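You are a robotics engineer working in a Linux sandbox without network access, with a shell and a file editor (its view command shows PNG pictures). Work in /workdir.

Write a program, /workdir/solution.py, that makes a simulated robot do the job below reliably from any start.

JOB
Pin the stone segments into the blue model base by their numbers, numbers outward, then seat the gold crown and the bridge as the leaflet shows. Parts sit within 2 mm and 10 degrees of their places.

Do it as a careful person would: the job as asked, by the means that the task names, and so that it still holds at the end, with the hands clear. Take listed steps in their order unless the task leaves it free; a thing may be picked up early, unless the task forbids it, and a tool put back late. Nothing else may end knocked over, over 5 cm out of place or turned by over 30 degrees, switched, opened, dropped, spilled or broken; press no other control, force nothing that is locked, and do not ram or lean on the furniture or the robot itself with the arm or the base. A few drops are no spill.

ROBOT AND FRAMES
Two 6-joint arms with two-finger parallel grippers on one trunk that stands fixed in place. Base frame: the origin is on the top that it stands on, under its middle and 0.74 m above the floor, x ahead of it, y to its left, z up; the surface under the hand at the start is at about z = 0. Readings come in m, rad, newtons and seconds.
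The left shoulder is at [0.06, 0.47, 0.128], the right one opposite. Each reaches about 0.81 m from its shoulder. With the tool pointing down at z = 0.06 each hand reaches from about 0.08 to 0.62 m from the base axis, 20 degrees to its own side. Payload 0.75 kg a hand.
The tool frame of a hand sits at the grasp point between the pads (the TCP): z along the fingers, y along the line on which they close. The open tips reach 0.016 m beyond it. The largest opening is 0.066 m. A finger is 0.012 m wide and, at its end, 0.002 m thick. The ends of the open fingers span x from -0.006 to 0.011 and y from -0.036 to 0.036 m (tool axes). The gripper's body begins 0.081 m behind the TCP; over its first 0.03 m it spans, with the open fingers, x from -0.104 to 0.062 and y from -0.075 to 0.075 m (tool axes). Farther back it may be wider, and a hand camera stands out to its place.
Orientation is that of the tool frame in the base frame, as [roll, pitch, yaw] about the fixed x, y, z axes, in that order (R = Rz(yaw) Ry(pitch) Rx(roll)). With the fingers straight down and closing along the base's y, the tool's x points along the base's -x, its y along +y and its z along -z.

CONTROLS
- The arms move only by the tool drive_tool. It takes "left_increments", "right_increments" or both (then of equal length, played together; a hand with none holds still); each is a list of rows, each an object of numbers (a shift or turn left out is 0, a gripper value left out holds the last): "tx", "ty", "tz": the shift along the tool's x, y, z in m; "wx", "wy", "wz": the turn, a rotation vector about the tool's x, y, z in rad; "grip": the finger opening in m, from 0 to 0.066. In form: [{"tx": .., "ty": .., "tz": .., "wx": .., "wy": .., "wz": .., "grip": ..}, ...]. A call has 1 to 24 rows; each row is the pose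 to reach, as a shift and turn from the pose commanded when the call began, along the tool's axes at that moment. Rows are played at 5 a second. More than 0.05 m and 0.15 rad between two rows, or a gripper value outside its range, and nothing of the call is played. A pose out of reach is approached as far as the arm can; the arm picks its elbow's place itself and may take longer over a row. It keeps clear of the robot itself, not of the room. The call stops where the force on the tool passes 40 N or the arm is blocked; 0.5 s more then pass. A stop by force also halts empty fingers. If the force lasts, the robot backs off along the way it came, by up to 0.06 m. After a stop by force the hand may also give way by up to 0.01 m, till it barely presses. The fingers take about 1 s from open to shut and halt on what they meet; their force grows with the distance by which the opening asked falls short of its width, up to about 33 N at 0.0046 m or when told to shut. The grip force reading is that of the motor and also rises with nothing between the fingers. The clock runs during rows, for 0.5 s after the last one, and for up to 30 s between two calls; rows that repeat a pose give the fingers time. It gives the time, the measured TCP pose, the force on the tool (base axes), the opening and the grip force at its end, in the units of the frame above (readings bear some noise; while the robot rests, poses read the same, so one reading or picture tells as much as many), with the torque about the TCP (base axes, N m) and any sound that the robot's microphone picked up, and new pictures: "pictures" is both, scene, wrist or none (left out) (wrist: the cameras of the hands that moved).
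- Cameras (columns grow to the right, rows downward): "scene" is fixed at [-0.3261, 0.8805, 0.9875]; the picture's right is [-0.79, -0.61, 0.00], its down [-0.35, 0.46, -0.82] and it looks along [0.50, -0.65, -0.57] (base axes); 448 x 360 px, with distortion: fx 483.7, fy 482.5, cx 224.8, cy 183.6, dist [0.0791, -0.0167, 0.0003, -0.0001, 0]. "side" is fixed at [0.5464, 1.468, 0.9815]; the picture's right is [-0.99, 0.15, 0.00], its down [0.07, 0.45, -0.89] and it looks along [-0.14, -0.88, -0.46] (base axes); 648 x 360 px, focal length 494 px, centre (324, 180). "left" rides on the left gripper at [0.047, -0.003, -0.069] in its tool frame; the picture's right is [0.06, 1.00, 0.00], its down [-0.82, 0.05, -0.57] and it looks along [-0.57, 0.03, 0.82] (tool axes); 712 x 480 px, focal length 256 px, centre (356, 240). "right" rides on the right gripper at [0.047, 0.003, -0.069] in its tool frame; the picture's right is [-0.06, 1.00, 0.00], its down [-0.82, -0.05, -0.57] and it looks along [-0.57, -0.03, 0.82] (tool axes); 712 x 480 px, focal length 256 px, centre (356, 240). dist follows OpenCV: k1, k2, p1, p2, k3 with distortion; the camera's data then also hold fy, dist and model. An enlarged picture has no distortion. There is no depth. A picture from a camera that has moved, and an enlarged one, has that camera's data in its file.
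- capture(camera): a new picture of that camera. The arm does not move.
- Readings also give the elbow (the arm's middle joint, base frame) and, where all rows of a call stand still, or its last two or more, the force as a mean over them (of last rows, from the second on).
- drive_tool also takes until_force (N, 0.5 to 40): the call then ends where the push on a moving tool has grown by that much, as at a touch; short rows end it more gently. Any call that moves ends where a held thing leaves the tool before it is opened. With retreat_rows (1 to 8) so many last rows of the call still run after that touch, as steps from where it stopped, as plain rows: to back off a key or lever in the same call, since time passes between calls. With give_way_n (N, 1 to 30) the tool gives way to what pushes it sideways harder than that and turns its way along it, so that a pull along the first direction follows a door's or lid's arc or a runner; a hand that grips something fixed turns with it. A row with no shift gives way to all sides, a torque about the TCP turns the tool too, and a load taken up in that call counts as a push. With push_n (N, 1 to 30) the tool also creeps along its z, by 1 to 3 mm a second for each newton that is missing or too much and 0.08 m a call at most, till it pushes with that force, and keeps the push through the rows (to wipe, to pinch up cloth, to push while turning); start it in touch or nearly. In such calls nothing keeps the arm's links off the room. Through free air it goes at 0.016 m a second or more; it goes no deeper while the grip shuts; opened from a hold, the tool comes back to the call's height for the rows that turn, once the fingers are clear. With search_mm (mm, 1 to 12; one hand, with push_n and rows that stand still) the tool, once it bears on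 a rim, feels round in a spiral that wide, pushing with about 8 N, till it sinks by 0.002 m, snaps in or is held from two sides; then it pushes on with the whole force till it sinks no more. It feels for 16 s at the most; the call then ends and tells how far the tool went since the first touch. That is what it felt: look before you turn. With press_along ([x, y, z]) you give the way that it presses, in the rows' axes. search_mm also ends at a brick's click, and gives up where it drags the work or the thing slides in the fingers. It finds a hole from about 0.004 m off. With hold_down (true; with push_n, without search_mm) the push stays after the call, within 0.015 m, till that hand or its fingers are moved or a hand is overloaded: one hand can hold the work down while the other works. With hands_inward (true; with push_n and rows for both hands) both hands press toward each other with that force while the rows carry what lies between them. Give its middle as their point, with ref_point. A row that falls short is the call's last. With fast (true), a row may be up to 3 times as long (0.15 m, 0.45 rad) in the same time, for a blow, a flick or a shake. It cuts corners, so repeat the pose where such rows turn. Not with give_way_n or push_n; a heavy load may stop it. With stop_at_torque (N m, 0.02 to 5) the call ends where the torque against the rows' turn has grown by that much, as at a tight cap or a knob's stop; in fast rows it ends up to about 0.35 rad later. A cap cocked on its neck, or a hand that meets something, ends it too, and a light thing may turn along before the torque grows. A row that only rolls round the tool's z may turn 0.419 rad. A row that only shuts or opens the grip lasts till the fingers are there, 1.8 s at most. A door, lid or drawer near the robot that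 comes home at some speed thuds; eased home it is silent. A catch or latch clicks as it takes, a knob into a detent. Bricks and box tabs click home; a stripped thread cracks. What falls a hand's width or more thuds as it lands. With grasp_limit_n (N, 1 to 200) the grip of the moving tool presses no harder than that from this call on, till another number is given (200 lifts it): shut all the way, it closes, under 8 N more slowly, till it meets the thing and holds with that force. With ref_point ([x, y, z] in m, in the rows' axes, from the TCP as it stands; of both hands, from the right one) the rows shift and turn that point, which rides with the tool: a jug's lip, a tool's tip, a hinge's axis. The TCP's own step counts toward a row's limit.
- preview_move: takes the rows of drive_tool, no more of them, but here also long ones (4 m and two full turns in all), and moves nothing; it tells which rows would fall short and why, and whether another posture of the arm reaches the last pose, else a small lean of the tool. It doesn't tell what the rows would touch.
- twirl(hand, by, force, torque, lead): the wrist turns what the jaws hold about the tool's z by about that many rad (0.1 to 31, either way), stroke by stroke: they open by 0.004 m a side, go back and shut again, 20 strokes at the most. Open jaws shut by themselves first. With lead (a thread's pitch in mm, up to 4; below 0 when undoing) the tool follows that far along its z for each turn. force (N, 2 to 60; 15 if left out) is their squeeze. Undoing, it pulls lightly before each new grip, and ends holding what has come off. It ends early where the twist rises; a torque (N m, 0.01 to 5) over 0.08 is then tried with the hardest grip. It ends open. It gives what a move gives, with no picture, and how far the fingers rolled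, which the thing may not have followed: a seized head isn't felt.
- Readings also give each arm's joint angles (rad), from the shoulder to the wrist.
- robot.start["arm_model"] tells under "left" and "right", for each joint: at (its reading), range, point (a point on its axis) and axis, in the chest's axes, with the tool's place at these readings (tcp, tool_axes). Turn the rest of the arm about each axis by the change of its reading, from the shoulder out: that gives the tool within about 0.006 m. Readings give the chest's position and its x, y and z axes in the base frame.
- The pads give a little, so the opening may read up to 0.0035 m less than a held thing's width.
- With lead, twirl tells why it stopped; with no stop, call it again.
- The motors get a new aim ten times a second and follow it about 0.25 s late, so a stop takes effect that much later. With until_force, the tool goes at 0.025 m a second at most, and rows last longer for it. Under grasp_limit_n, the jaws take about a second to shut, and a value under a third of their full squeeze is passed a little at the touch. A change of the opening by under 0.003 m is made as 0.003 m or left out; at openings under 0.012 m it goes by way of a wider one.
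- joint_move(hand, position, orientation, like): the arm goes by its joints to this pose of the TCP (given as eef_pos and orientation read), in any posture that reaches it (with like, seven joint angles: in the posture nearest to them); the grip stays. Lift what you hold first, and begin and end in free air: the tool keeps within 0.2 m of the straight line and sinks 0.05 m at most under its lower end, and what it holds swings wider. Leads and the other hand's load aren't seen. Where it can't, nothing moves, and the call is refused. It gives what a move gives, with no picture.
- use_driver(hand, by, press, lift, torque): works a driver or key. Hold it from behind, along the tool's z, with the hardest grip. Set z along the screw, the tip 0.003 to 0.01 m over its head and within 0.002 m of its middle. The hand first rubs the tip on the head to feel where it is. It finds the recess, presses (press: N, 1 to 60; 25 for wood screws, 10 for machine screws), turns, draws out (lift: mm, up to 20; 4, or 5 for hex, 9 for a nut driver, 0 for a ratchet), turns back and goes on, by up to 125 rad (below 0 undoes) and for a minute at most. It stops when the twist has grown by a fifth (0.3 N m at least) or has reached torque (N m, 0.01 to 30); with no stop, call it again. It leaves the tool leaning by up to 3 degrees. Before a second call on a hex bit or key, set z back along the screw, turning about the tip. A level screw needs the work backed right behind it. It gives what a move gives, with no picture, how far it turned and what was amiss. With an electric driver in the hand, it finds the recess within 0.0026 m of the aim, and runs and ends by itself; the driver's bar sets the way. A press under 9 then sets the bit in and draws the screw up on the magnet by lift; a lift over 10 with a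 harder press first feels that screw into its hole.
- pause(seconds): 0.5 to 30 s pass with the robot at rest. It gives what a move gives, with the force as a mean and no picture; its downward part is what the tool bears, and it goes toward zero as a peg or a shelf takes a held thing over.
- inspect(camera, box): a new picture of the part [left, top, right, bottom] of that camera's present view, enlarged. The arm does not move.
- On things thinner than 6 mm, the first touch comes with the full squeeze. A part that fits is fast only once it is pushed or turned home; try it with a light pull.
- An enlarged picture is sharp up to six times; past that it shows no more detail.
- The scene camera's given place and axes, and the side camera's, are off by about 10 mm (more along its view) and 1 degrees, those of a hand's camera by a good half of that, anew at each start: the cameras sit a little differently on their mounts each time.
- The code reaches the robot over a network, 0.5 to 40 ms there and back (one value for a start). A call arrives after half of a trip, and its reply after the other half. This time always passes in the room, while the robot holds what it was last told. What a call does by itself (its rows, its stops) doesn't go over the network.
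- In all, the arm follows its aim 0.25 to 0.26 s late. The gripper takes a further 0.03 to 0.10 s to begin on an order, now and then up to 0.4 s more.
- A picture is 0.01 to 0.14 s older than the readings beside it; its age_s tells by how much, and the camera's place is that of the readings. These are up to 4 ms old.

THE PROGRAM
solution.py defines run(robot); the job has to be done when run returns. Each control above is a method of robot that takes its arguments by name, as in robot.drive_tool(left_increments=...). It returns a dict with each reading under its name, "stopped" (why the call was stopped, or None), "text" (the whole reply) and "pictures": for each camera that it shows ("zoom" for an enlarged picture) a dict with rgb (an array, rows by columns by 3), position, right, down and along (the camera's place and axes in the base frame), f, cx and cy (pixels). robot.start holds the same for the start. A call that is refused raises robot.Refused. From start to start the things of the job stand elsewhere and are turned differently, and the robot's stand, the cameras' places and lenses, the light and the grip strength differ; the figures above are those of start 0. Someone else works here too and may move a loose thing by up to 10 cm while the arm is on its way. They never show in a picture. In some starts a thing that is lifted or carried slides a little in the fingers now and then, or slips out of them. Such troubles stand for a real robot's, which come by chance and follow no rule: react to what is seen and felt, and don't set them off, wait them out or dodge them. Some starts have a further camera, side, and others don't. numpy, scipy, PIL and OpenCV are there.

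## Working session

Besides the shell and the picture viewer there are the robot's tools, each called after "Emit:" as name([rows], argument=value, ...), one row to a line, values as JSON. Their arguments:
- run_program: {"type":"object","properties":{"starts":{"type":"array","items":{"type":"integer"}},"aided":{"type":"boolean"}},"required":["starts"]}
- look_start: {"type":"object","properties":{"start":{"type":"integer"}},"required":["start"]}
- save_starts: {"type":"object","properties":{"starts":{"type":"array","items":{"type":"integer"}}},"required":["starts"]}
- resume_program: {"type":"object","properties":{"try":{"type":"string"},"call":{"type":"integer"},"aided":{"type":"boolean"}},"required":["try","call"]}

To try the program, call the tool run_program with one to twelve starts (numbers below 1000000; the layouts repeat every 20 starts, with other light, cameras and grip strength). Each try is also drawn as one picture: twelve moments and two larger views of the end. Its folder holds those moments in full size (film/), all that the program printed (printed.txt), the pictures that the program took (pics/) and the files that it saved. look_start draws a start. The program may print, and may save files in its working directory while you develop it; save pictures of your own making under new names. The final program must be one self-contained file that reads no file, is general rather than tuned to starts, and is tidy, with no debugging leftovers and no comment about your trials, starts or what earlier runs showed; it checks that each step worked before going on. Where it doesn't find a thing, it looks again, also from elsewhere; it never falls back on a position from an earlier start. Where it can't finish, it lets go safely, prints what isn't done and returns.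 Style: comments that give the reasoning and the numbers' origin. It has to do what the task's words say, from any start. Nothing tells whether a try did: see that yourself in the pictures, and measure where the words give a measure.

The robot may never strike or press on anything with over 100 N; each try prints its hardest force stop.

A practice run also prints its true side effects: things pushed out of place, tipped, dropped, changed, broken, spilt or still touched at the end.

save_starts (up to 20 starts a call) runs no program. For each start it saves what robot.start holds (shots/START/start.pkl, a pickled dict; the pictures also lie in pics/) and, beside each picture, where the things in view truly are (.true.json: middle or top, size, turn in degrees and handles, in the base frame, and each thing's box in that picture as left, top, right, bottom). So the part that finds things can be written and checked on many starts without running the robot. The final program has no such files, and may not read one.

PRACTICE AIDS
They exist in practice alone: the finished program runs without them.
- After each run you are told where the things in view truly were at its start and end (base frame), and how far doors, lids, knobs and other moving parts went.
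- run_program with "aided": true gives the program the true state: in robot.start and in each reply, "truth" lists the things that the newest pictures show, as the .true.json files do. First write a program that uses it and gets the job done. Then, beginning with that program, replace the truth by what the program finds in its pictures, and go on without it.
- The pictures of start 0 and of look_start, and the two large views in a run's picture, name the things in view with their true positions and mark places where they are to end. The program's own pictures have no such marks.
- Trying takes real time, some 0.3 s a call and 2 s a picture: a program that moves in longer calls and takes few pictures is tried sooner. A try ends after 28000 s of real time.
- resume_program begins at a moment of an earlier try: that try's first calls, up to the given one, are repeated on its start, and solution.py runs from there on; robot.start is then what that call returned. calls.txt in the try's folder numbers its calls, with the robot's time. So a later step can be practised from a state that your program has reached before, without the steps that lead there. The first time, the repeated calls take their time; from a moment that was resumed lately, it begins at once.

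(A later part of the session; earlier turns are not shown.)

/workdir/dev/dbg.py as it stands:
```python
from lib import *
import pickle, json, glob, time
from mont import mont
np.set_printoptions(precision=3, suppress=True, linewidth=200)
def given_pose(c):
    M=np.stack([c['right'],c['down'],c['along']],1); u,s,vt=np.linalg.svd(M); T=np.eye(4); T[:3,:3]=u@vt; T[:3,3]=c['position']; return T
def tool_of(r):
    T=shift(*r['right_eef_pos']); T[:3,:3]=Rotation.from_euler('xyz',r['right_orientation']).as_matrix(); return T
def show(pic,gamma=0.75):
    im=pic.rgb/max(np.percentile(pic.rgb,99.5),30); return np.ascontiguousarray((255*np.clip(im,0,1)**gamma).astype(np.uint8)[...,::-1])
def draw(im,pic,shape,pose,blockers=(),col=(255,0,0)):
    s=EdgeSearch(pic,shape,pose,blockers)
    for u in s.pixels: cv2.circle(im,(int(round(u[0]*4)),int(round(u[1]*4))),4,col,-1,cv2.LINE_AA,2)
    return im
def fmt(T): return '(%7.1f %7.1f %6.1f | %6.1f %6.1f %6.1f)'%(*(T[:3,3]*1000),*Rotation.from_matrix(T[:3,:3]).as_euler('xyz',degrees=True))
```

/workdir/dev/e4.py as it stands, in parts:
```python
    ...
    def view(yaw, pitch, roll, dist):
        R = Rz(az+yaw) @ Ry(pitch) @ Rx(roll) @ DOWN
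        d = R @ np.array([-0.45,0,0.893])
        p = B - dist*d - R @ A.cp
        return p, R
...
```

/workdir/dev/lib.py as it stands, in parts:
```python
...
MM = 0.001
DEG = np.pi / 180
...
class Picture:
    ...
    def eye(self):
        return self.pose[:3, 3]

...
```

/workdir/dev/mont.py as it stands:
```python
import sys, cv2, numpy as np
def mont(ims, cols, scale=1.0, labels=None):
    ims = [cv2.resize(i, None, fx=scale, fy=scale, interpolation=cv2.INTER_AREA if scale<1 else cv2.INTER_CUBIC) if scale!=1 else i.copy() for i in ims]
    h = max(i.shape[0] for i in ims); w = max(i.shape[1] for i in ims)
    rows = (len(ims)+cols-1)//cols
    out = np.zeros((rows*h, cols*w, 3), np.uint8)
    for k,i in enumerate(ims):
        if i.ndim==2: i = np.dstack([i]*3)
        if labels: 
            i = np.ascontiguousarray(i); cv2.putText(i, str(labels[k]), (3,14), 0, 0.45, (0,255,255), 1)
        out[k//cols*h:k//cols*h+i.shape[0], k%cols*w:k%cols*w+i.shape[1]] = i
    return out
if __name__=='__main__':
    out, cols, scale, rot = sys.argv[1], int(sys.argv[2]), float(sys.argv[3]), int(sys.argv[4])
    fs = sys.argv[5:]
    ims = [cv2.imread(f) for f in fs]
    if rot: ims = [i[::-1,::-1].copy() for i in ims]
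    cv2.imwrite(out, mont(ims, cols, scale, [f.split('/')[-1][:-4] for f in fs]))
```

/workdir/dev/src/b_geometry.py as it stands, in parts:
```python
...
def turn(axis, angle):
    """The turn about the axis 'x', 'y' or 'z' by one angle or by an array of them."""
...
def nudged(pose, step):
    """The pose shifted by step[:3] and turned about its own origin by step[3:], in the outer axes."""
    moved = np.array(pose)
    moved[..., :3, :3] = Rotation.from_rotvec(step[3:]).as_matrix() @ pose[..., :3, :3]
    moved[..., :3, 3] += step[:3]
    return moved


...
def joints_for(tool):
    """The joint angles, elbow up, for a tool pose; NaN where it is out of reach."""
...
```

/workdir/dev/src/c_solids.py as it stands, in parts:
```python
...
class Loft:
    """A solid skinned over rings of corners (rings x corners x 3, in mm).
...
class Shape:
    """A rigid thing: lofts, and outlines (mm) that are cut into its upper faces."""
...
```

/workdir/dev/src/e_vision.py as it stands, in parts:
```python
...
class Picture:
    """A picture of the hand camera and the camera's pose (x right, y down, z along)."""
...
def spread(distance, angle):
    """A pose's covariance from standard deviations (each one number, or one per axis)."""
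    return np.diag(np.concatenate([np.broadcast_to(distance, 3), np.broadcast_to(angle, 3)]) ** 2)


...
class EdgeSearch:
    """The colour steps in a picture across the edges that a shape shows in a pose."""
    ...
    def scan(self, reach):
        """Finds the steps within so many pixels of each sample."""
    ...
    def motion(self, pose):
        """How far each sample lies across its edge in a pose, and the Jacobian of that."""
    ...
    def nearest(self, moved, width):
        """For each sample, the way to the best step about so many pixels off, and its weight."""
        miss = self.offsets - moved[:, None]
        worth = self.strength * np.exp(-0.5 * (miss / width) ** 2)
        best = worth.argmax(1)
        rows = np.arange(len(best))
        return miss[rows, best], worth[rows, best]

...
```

View /tmp/m.png

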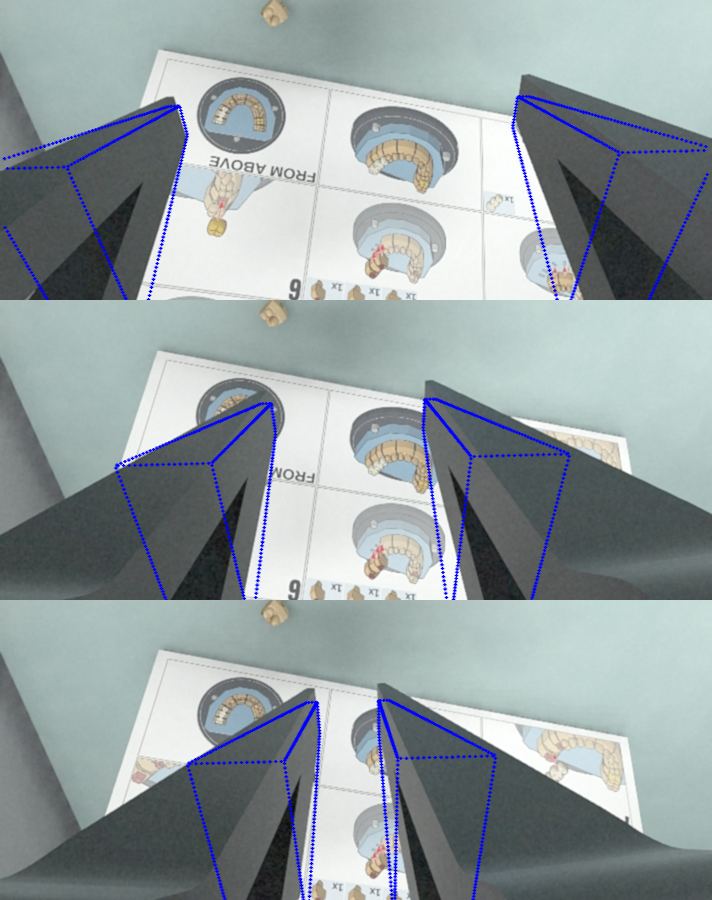

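```bash
cd /workdir/dev; cat > bundle.py <<'E'
from dbg import *
def bundle(make, p0, sig, views, widths=(8,6,4,3,2,2,1.5,1.5), common=None, verbose=True, noise=0.7):
    """make(params, key)->Shape. views: dicts with pic, pose, cov (own pose freedom), key, blockers, group.
    common: {group: cov} shared pose freedom. Returns params; updates view['pose']."""
    p=np.array(p0,float); p0=p.copy(); sig=np.broadcast_to(sig,p.shape).astype(float); n=len(p)
    groups=list(common or {})
    N=n+6*len(groups)+6*len(views)
    acc=np.zeros(N)
    Pinv=np.zeros((N,N)); Pinv[:n,:n]=np.diag(1/np.maximum(sig,1e-6)**2)
    for g,k in enumerate(groups): Pinv[n+6*g:n+6*g+6,n+6*g:n+6*g+6]=np.linalg.inv(common[k])
    o=n+6*len(groups)
    for i,v in enumerate(views): Pinv[o+6*i:o+6*i+6,o+6*i:o+6*i+6]=np.linalg.inv(v['cov'])
    for w in widths:
        cache={}
        H=Pinv.copy(); g=-Pinv@acc; ms=[]
        for i,v in enumerate(views):
            key=v.get('key')
            if key not in cache:
                S=make(p,key); D=np.zeros((n,)+S.points.shape)
                for j in range(n):
                    if sig[j]<1e-5: continue
                    for e in (1e-4,-1e-4,1e-6):
                        q=p.copy(); q[j]+=e; S2=make(q,key)
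                        if S2.points.shape==S.points.shape: D[j]=(S2.points-S.points)/e; break
                cache[key]=S,D
            S,D=cache[key]
            s=EdgeSearch(v['pic'],S,v['pose'],v.get('blockers',()))
            if len(s.shown)<10: ms.append(0); continue
            s.scan(int(3*w+2)); moved,Jp=s.motion(v['pose']); miss,worth=s.nearest(moved,w)
            J=np.zeros((len(miss),N))
            J[:,:n]=np.einsum('ni,jni->nj',Jp[:,:3]@v['pose'][:3,:3],D[:,s.shown])
            J[:,o+6*i:o+6*i+6]=Jp
            if v.get('group') in groups: k=groups.index(v['group']); J[:,n+6*k:n+6*k+6]=Jp
            wt=worth*np.maximum(s.trust,0.3*(s.trust>0))/np.hypot(noise,0.3*w)**2*0.3
            H+=J.T@(wt[:,None]*J); g+=J.T@(wt*miss)
            v['match']=np.average(np.minimum(worth/0.4,1),weights=s.trust); ms.append(v['match'])
        C=np.linalg.inv(H); d=C@g; acc+=d; p=p+d[:n]
        for i,v in enumerate(views):
            st=d[o+6*i:o+6*i+6].copy()
            if v.get('group') in groups: k=groups.index(v['group']); st+=d[n+6*k:n+6*k+6]
            v['pose']=nudged(v['pose'],st)
    if verbose: print('match',np.round(ms,2))
    return p,np.sqrt(np.diag(C)[:n])
E
cat > t_fing2.py <<'E'
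from bundle import *
X=pickle.load(open('X2.pkl','rb'))
F=[l for l in pickle.load(open('/workdir/runs/007_start2/log.pkl','rb')) if l['kind']=='fing']
def finger(p,w,s):
    z0,x0,x1,t0,x2,x3,i1,t1,i0=p
    rings=[[(a,s*(w*500+b),z) for a,b in ((xa,i),(xb,i),(xb,t),(xa,t))] for z,xa,xb,i,t in ((z0,x0,x1,i0,t0),(-12,x2,x3,i1,t1))]
    return rings
def make(p,w):
    S=Shape([Loft(finger(p,w,s),'black',crease=180*DEG,spacing=1) for s in(-1,1)])
    S.trust=S.trust*(S.points[:,2]>-0.0115)
    return S
p=np.array([16,-1,7,2,-12,17,1,10,0.])
pose=turn('z',-1.7*DEG)
views=[dict(pic=Picture(l['pictures']['zoom'],X),pose=pose,cov=spread(1e-6,1e-5),key=l['right_gripper_width'],group=0) for l in F[:5]]
p,s=bundle(make,p,[2,3,3,1,4,4,2,3,.5],views,common={0:spread([1e-5,2*MM,1e-5],[1*DEG,1e-5,2*DEG])},widths=(10,10,8,6,4,3,2,2,1.5,1,1))
print(p,s,fmt(views[0]['pose']))
ims=[]
for v in views[::2]:
    im=show(v['pic'],0.5); draw(im,v['pic'],make(p,v['key']),v['pose']); ims.append(im[130:400])
cv2.imwrite('/tmp/m.png',mont(ims,1,1.5))
E
python3 t_fing2.py
```

```text
match [1.   0.99 0.97 0.96 0.96]
[ 15.309  -1.256   8.857   1.563 -10.794  14.335   2.887  13.574  -0.005] [0.188 0.15  0.118 0.104 0.529 0.256 0.271 0.354 0.048] (    0.0     0.1    0.0 |    0.2    0.0   -2.0)
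```

View /tmp/m.png

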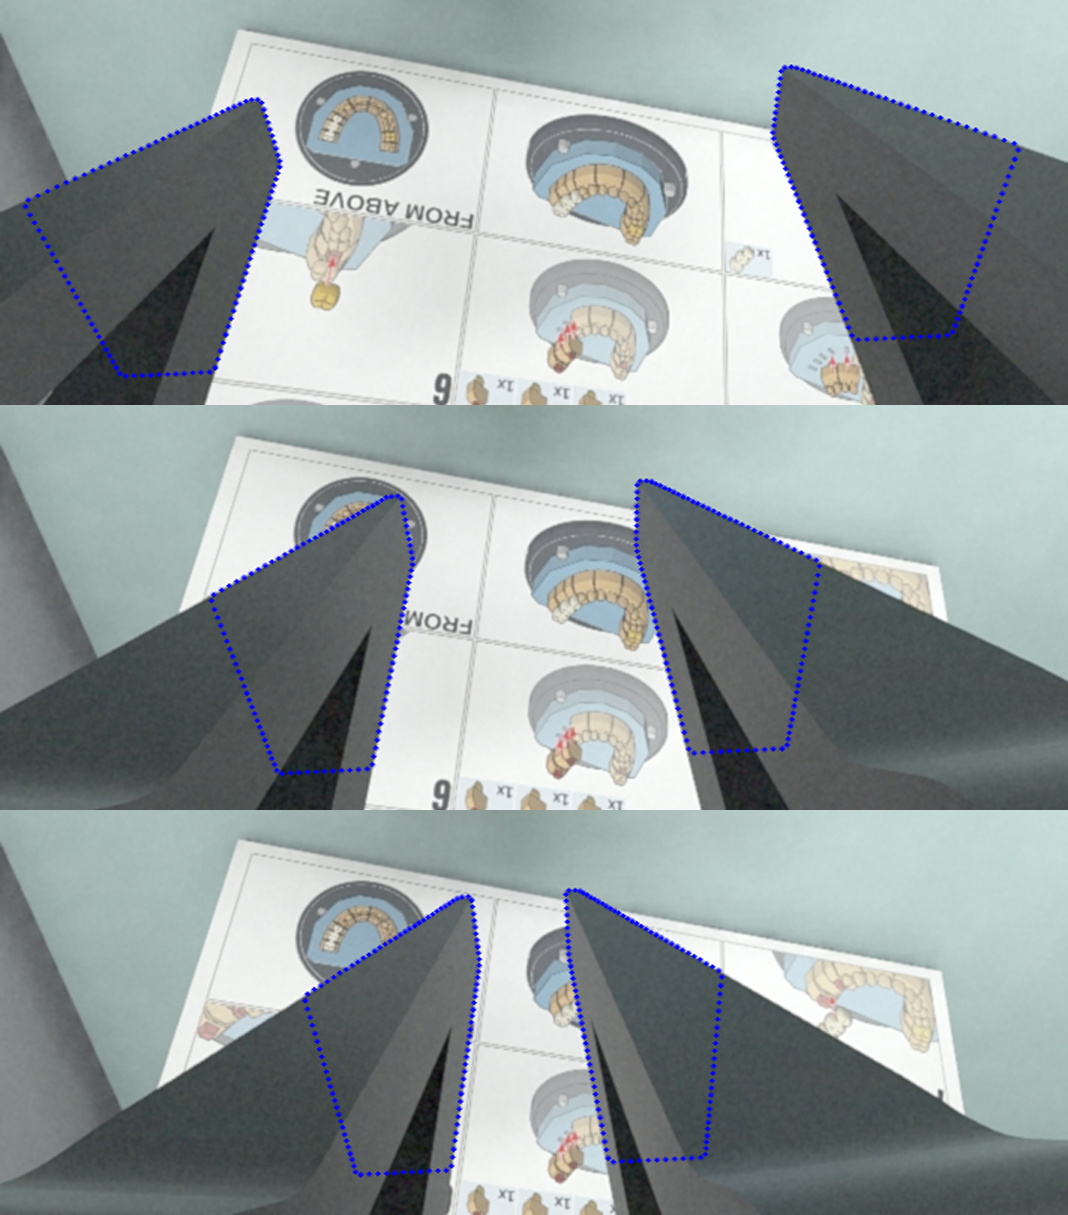

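```bash
cd /workdir/dev
cat > /tmp/a.py <<'E'
import sys; sys.path.insert(0,'/workdir/dev')
from dbg import *
S=3.0*300
def px(x,y): return (int((0.25-y)*S),int((0.7-x)*S))
im=np.full((int(0.85*S),int(0.95*S),3),255,np.uint8)
rows=[]
for s in range(20):
    T={}
    for f in glob.glob(f'/workdir/shots/{s}/pics/*.true.json'):
        d=json.load(open(f))
        if s==0 and not T: print(json.dumps(d)[:700])
        for t in (d if isinstance(d,list) else d['things']): T[t['name']]=t
    for n,t in T.items():
        c=t.get('centre') or t.get('middle') or t.get('top')
        if 'segment' in n or n.endswith(' die'):
            cv2.circle(im,px(*c[:2]),4,(0,0,255) if c[2]<0.014 else (0,160,0),-1); rows.append((np.hypot(c[0]-.06,c[1]+.47),np.hypot(*c[:2]),s,n,c))
            cv2.putText(im,str(s),px(*c[:2]),0,0.3,(0,0,0))
        elif 'base' in n and 'blue' in n: cv2.circle(im,px(*c[:2]),int(.058*S),(255,160,0),1)
        elif 'stand' in n or 'rack' in n: cv2.circle(im,px(*c[:2]),3,(120,120,120),1)
cv2.circle(im,px(.06,-.47),int(.05*S),(0,0,0),2); cv2.circle(im,px(0,0),int(.05*S),(0,0,0),2)
cv2.line(im,px(0,-.585),px(.7,-.585),(0,0,0)); cv2.line(im,px(0,-.635),px(.7,-.635),(0,0,0))
cv2.imwrite('/tmp/m.png',im)
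for r in sorted(rows)[:8]: print(r)
for r in sorted(rows,key=lambda r:r[1])[:5]: print(r)
for r in sorted(rows)[-4:]: print(r)
E
python3 /tmp/a.py
```

```text
{"time_s": 0.0, "things": [{"name": "blue model base", "centre": [0.337, -0.216, 0.015], "size": [0.116, 0.116, 0.03], "yaw": 28.0, "tilt": 0, "foot_top_z": [0.0, 0.03]}, {"name": "molar segment", "centre": [0.186, -0.31, 0.004], "size": [0.009, 0.016, 0.034], "yaw": 135.0, "tilt": 90, "foot_top_z": [-0.001, 0.009]}, {"name": "crown die", "centre": [0.149, -0.121, 0.005], "size": [0.011, 0.016, 0.031], "yaw": -75.0, "tilt": 90, "foot_top_z": [-0.001, 0.011]}, {"name": "three-tooth segment", "centre": [0.143, 0.006, 0.018], "size": [0.025, 0.017, 0.036], "yaw": -173.0, "tilt": 1, "foot_top_z": [0.0, 0.036], "box": [367, 219, 374, 227]}, {"name": "left incisor segment", "centre": [0.226, -0.14
(np.float64(0.131685230758806), np.float64(0.34951537877466854), 2, 'gap segment', [0.081, -0.34, 0.005])
(np.float64(0.13324038426843415), np.float64(0.4720519039258289), 14, 'canine segment', [0.188, -0.433, 0.018])
(np.float64(0.13465882815471103), np.float64(0.4513236089548163), 9, 'gap segment', [0.182, -0.413, 0.005])
(np.float64(0.13727709204379293), np.float64(0.4768070888734772), 11, 'molar segment', [0.193, -0.436, 0.004])
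(np.float64(0.13752454326410252), np.float64(0.4985709578385007), 1, 'canine segment', [0.197, -0.458, 0.018])
(np.float64(0.1427620397724829), np.float64(0.3602235417070906), 7, 'canine segment', [0.119, -0.34, 0.018])
(np.float64(0.1467548977036201), np.float64(0.39142943169874184), 15, 'gap segment', [0.156, -0.359, 0.005])
(np.float64(0.15199013125857874), np.float64(0.42757572428752316), 4, 'gap segment', [0.186, -0.385, 0.005])
(np.float64(0.4846452310711413), np.float64(0.0861452262171271), 12, 'three-tooth segment', [0.085, 0.014, 0.018])
(np.float64(0.38801159776480904), np.float64(0.09986490875177327), 5, 'three-tooth segment', [0.057, -0.082, 0.018])
(np.float64(0.4103656905736638), np.float64(0.12107848694132248), 13, 'bridge die', [0.104, -0.062, 0.005])
(np.float64(0.5256786090378798), np.float64(0.12481185841096991), 15, 'three-tooth segment', [0.113, 0.053, 0.018])
(np.float64(0.47079188608131295), np.float64(0.12706297651164952), 14, 'three-tooth segment', [0.127, -0.004, 0.018])
(np.float64(0.5847777355542872), np.float64(0.2908006189814595), 0, 'premolar die', [0.282, 0.071, 0.003])
(np.float64(0.598965775316086), np.float64(0.4461614057714988), 3, 'premolar die', [0.446, -0.012, 0.003])
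(np.float64(0.6008469022970826), np.float64(0.254159398803192), 18, 'bridge die', [0.231, 0.106, 0.008])
(np.float64(0.6338966792782559), np.float64(0.4052468383590426), 19, 'premolar die', [0.4, 0.065, 0.003])
```

View /tmp/m.png

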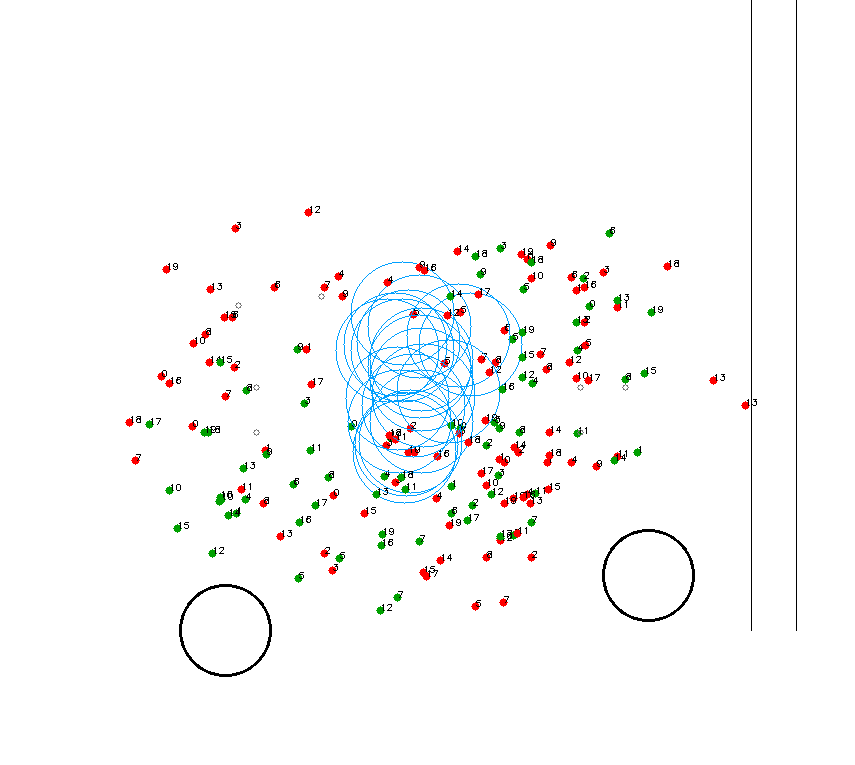

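```bash
cd /workdir; ls runs/004_start1/pics/*.png runs/005_start1/pics/*.png runs/003_start1/pics/*.png | wc -l; python3 dev/mont.py /tmp/m.png 3 0.62 1 $(ls runs/003_start1/pics/*right.png | head -5) $(ls runs/004_start1/pics/*right.png | head -4); python3 dev/mont.py /tmp/m2.png 4 0.8 0 shots/{1,2,3,5,7,12,13,18}/pics/*scene.png
```

```text
100
```

View /tmp/m.png

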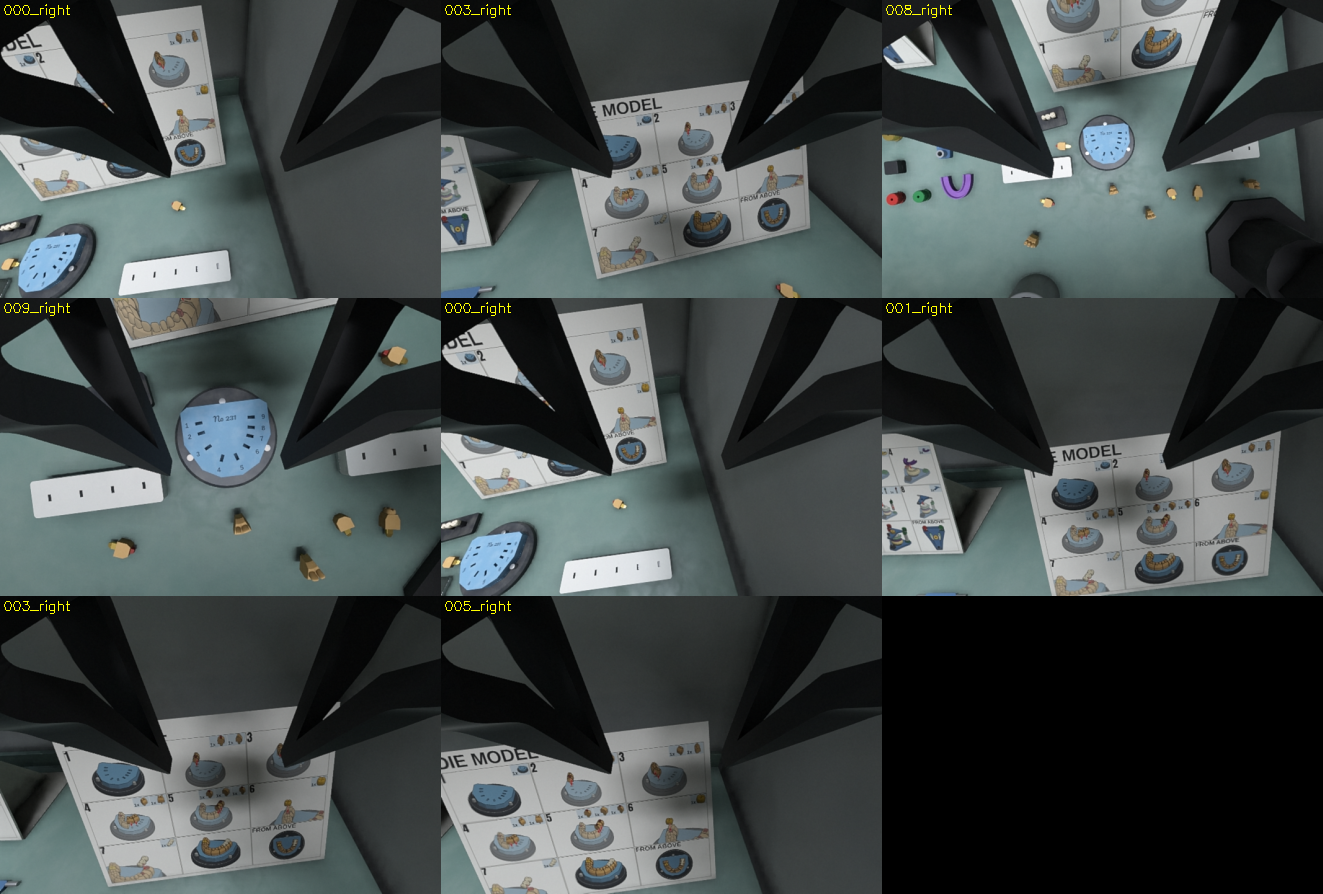

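View /tmp/m2.png

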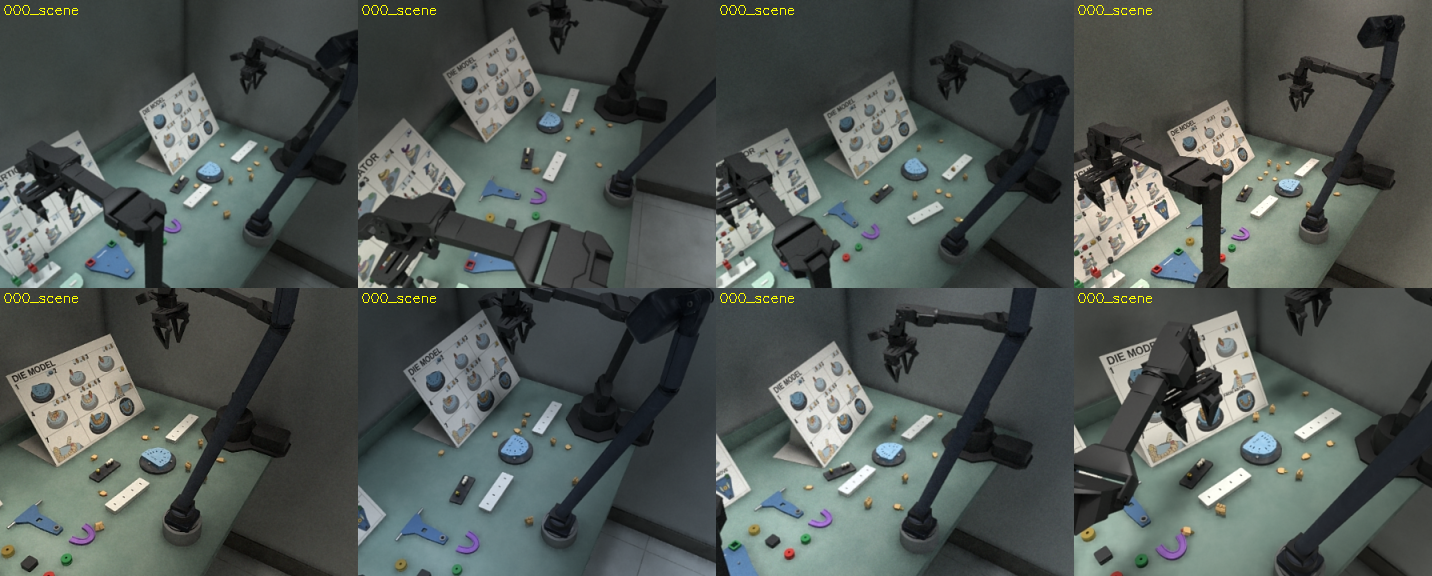

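```bash
cd /workdir/dev; cat > /tmp/a.py <<'E'
import sys; sys.path.insert(0,'/workdir/dev')
from dbg import *
np.set_printoptions(precision=1)
L=pickle.load(open('/workdir/runs/006_start2/log.pkl','rb'))
def T(c):
    t=np.eye(4); t[:3,3]=c[0]; t[:3,:3]=c[1]; return t
prev=None
print('views: lag mrad, sign of move')
for l in L:
    qc=joints_for(T(l['cmd'])); q=joints_for(tool_of(l))
    if l['kind']=='view':
        if prev is not None: print((qc-q)*1000, (qc-prev)*1000//10/100)
    prev=qc
S=[l for l in L if l['kind']=='step']; q0=joints_for(tool_of(S[0]))
for l in S[::3]:
    qc=joints_for(T(l['cmd'])); q=joints_for(tool_of(l)); print((qc-q0)*1000,(q-q0)*1000,(qc-q)*1000)
E
python3 /tmp/a.py
```

```text
views: lag mrad, sign of move
[ -1.5 -22.1  10.1   0.8 -12.1  -5.2] [-0.  -0.4  0.5  0.  -0.5 -0. ]
[-3.2 12.1 -9.1  3.5  8.1 -1.9] [-0.3  0.2 -0.4  0.2  0.5 -0.2]
[ 5.2  9.2  5.5  0.3 -5.   8.7] [ 0.1  0.1  0.   0.  -0.1  0.8]
[  4.1 -22.2   7.9  -2.8  -8.6   7.7] [ 0.2 -0.3  0.3 -0.3 -0.4  0.3]
[ 0.8  7.9 -5.7  7.6  4.4 -3.3] [ 0.   0.3 -0.6  0.   0.6 -0. ]
[  0.1 -28.5  10.9   3.  -11.5   7.1] [-0.4 -0.2  0.5  0.4 -0.5  0.3]
[  6.2 -18.4   9.1  -3.4  -9.    5.9] [ 0.4 -0.1  0.  -0.5 -0.1  0.6]
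[ -0.5 -14.5   4.7   3.3  -4.4  -2.3] [-0.3 -0.4  0.2  0.4 -0.1 -0.4]
[-4.4 12.3  6.9  6.5 -4.8  1.6] [-0.1  0.2  0.   0.1 -0.2  0.6]
[  4.8  14.9 -12.7  -4.5   8.6   5.9] [ 0.3  0.2 -0.3 -0.5  0.3  0.6]
[-2.3 10.2 -6.6  5.5  1.3 -3. ] [-0.3  0.  -0.2  0.4  0.2 -0.5]
[ 2.1 13.1  4.6 -1.9 -2.8 -9.2] [ 0.   0.1  0.1 -0.1  0.  -1.2]
[  6.1 -23.4   9.3  -3.3 -10.4   3.9] [ 0.3 -0.2  0.2 -0.4 -0.3  0.4]
[ -1.7 -21.5   8.8   5.   -8.7  -3.5] [-0.4 -0.2  0.1  0.4  0.1 -0.5]
[ 2.   9.3 -6.5 -0.4  5.2 -4. ] [ 0.3  0.6 -0.5 -0.5  0.4 -0.8]
[ -3.1 -22.3   7.9   2.   -8.5  -3.3] [-0.  -0.4  0.5  0.  -0.5 -0. ]
[ 2.6  8.7 -6.7  1.2  5.5  1.4] [ 0.3  0.2 -0.4 -0.2  0.5  0.2]
[ -6.1   7.8   9.5   0.9 -10.3  -8.6] [-0.1  0.1  0.  -0.  -0.1 -0.8]
[ -3.9 -24.7  11.5   3.4 -12.5  -7.8] [-0.2 -0.3  0.3  0.2 -0.4 -0.3]
[-1.7  9.1 -7.5  0.5  5.   4.2] [-0.   0.3 -0.6 -0.   0.6  0. ]
[  2.9 -26.9   9.    0.4  -9.7  -1.1] [ 0.4 -0.2  0.5 -0.4 -0.5 -0.3]
[ -6.9 -22.8  10.5  10.2  -9.3 -10.4] [-0.4 -0.1  0.   0.5 -0.1 -0.6]
[  6.4 -21.9  11.8  -7.7 -13.1  -0.6] [ 0.3 -0.2  0.3 -0.5 -0.3 -0.2]
[-3.9 12.  -7.6  5.6  4.2 -7.4] [-0.3  0.2 -0.3  0.5  0.3 -0.6]
[ 1.9  8.8 -6.  -2.3  2.6  1.9] [ 0.3  0.  -0.2 -0.4  0.2  0.5]
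[-5.1  6.7  6.9  5.9 -8.3  1.9] [-0.   0.   0.1  0.   0.   1.1]
[ -4.7 -24.1   7.4   6.9  -7.7  -8. ] [-0.3 -0.2  0.2  0.4 -0.3 -0.4]
[ 0.4  9.8  6.  -0.1 -7.7  4.1] [0. 0. 0. 0. 0. 0.] [ 0.4  9.8  6.  -0.1 -7.7  4.1]
[-1.7 12.7  2.4 -0.4 -7.1  2. ] [ 0.5  5.2  0.2 -1.1 -1.4  0.8] [-2.2  7.4  2.2  0.7 -5.6  1.2]
[-3.9 15.6 -1.2 -0.6 -6.4 -0.1] [-0.6  7.2 -0.2 -1.2 -1.  -0.2] [-3.3  8.4 -1.   0.6 -5.4  0.1]
[-6.  18.5 -4.8 -0.8 -5.7 -2.1] [-1.6 10.3 -1.  -0.1 -2.3 -1.5] [-4.5  8.2 -3.8 -0.7 -3.4 -0.6]
[-6.7 19.5 -6.  -0.9 -5.5 -2.8] [-1.  12.1 -2.5 -1.1 -2.6  1.4] [-5.8  7.4 -3.5  0.2 -2.8 -4.2]
[-4.6 16.6 -2.4 -0.7 -6.2 -0.7] [-1.3 13.  -3.6 -1.1 -2.4  1.1] [-3.3  3.5  1.2  0.4 -3.8 -1.9]
[-2.4 13.6  1.2 -0.4 -6.8  1.3] [-1.5 12.8 -3.4 -1.1 -2.4  0.9] [-0.9  0.8  4.6  0.7 -4.4  0.4]
[-0.3 10.7  4.8 -0.2 -7.5  3.4] [-1.3 13.1 -1.7 -1.1 -2.4  1.1] [ 1.  -2.3  6.5  0.9 -5.1  2.3]
[ 1.9  7.8  8.4  0.  -8.2  5.5] [-0.1 13.3 -0.  -0.1 -2.3 -1.1] [ 2.  -5.5  8.4  0.1 -5.8  6.5]
[ 4.1  4.9 11.9  0.3 -8.8  7.6] [ 1.2 14.   2.3  0.1 -2.4  1.2] [ 2.9 -9.1  9.6  0.1 -6.5  6.4]
[ 6.3  2.  15.5  0.5 -9.5  9.7] [ 3.2 13.4  4.4 -0.8 -1.8  3.5] [  3.1 -11.4  11.1   1.2  -7.7   6.2]
[ 5.6  3.  14.3  0.4 -9.3  9. ] [ 3.7 12.7  6.4 -0.7 -3.1  4. ] [ 1.8 -9.7  7.9  1.1 -6.2  5. ]
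[ 3.4  5.9 10.7  0.2 -8.6  6.9] [ 4.  11.5  8.2 -0.7 -3.7  4.2] [-0.6 -5.6  2.5  0.8 -4.9  2.7]
[ 1.2  8.8  7.2 -0.1 -8.   4.8] [ 4.5 11.7  7.9 -1.9 -3.7  5.1] [-3.3 -3.  -0.7  1.8 -4.3 -0.4]
[ 4.1 11.   4.5  0.2 -7.4  7.6] [ 4.2 12.3  6.4 -1.9 -2.8  4.8] [-0.1 -1.4 -1.9  2.2 -4.7  2.7]
[ 7.  13.2  1.8  0.6 -6.9 10.3] [ 5.  12.4  5.5 -1.8 -2.9  5.6] [ 2.   0.8 -3.8  2.4 -4.   4.7]
[ 9.8 15.4 -0.9  0.9 -6.4 13.1] [ 6.  12.4  4.6 -1.7 -4.   6.6] [ 3.8  3.  -5.6  2.5 -2.4  6.5]
[12.7 17.6 -3.7  1.2 -5.9 15.8] [11.  12.6  3.1 -1.1 -4.7 11.3] [ 1.7  5.  -6.8  2.3 -1.2  4.5]
[ 9.8 15.4 -0.9  0.9 -6.4 13.1] [11.4 13.8  0.9 -1.1 -3.7 11.7] [-1.6  1.6 -1.9  1.9 -2.7  1.3]
[ 7.  13.2  1.8  0.6 -6.9 10.3] [10.9 14.3 -1.2 -1.1 -2.1 11.3] [-4.  -1.2  3.   1.7 -4.8 -0.9]
[ 4.1 11.   4.5  0.2 -7.4  7.6] [ 6.3 13.9 -0.7 -1.5 -2.2  7.8] [-2.2 -2.9  5.1  1.8 -5.2 -0.2]
[ 1.2  8.8  7.2 -0.1 -8.   4.8] [ 4.9 13.3  0.3 -1.7 -2.7  6.5] [-3.7 -4.6  6.8  1.6 -5.2 -1.7]
[-1.7  6.6  9.8 -0.4 -8.4  2. ] [ 3.7 14.   1.5 -1.8 -2.6  5.3] [-5.4 -7.4  8.3  1.4 -5.9 -3.3]
[-4.7  4.4 12.5 -0.7 -8.9 -0.8] [ 1.1 13.6  2.  -1.  -2.6  2.4] [-5.7 -9.2 10.5  0.4 -6.3 -3.2]
[-5.6  3.7 13.4 -0.8 -9.1 -1.7] [-2.6 14.   3.2 -0.2 -2.2 -1.5] [ -3.  -10.3  10.2  -0.6  -6.9  -0.2]
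[-2.7  5.9 10.7 -0.5 -8.6  1.1] [-1.9 13.6  4.  -0.1 -2.6 -0.8] [-0.9 -7.7  6.7 -0.3 -6.   1.8]
[ 0.2  8.1  8.1 -0.2 -8.1  3.9] [-1.4 13.6  4.1 -0.1 -2.7 -0.4] [ 1.6 -5.5  3.9 -0.1 -5.5  4.2]
[ 1.2  7.6  5.6 -0.1 -5.3  4.8] [ 0.9 13.2  4.1 -1.2 -3.3  1.3] [ 0.3 -5.6  1.5  1.1 -1.9  3.4]
[ 1.2  5.8  3.4 -0.1 -1.2  4.8] [ 1.2 12.2  4.3 -1.3 -0.6  0.6] [ 0.  -6.4 -0.9  1.2 -0.6  4.1]
[ 1.2  4.1  1.1 -0.1  2.8  4.8] [ 0.8 12.   2.8 -1.3  1.2  0.3] [ 0.4 -7.9 -1.7  1.3  1.6  4.5]
[ 1.2  2.4 -1.2 -0.1  6.9  4.8] [ 0.7 12.4 -0.  -1.1  7.6  1.1] [  0.4 -10.   -1.2   1.   -0.7   3.7]
[ 1.2  2.9 -0.5 -0.1  5.5  4.8] [ 0.8 12.1 -1.5 -1.1  9.4  1.2] [ 0.4 -9.2  1.   1.  -3.8  3.6]
[ 1.2  4.7  1.8 -0.1  1.5  4.8] [-0.2 11.2 -0.9 -0.1  7.7 -0.1] [ 1.4 -6.5  2.7  0.1 -6.2  4.9]
[ 1.2  6.4  4.1 -0.1 -2.6  4.8] [ 1.3 11.2 -1.  -2.2  5.8  2. ] [-0.1 -4.7  5.1  2.2 -8.4  2.7]
[ 1.2  8.2  6.4 -0.1 -6.6  4.8] [ 2.  11.8 -0.9 -2.1  2.1  2.7] [-0.8 -3.6  7.3  2.1 -8.7  2.1]
[  1.2  10.    8.7  -0.1 -10.6   4.8] [ 2.3 11.4  0.4 -2.2 -2.8  1.1] [-1.1 -1.4  8.3  2.2 -7.8  3.7]
[  1.2  11.8  10.9  -0.1 -14.7   4.8] [ 2.1 11.1  2.5 -2.2 -6.6  0.9] [-0.9  0.7  8.4  2.2 -8.1  3.9]
[  1.2  13.6  13.1  -0.1 -18.7   4.8] [  2.6  12.3   6.6  -2.  -10.    3.3] [-1.4  1.3  6.5  1.9 -8.8  1.5]
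[  1.2  11.8  10.9  -0.1 -14.7   4.8] [  2.4  12.2   8.6  -2.  -11.9   3.2] [-1.3 -0.4  2.3  2.  -2.8  1.6]
[  1.2  10.    8.7  -0.1 -10.6   4.8] [  2.   12.3   8.5  -2.1 -11.9   2.8] [-0.8 -2.3  0.1  2.   1.2  2. ]
```

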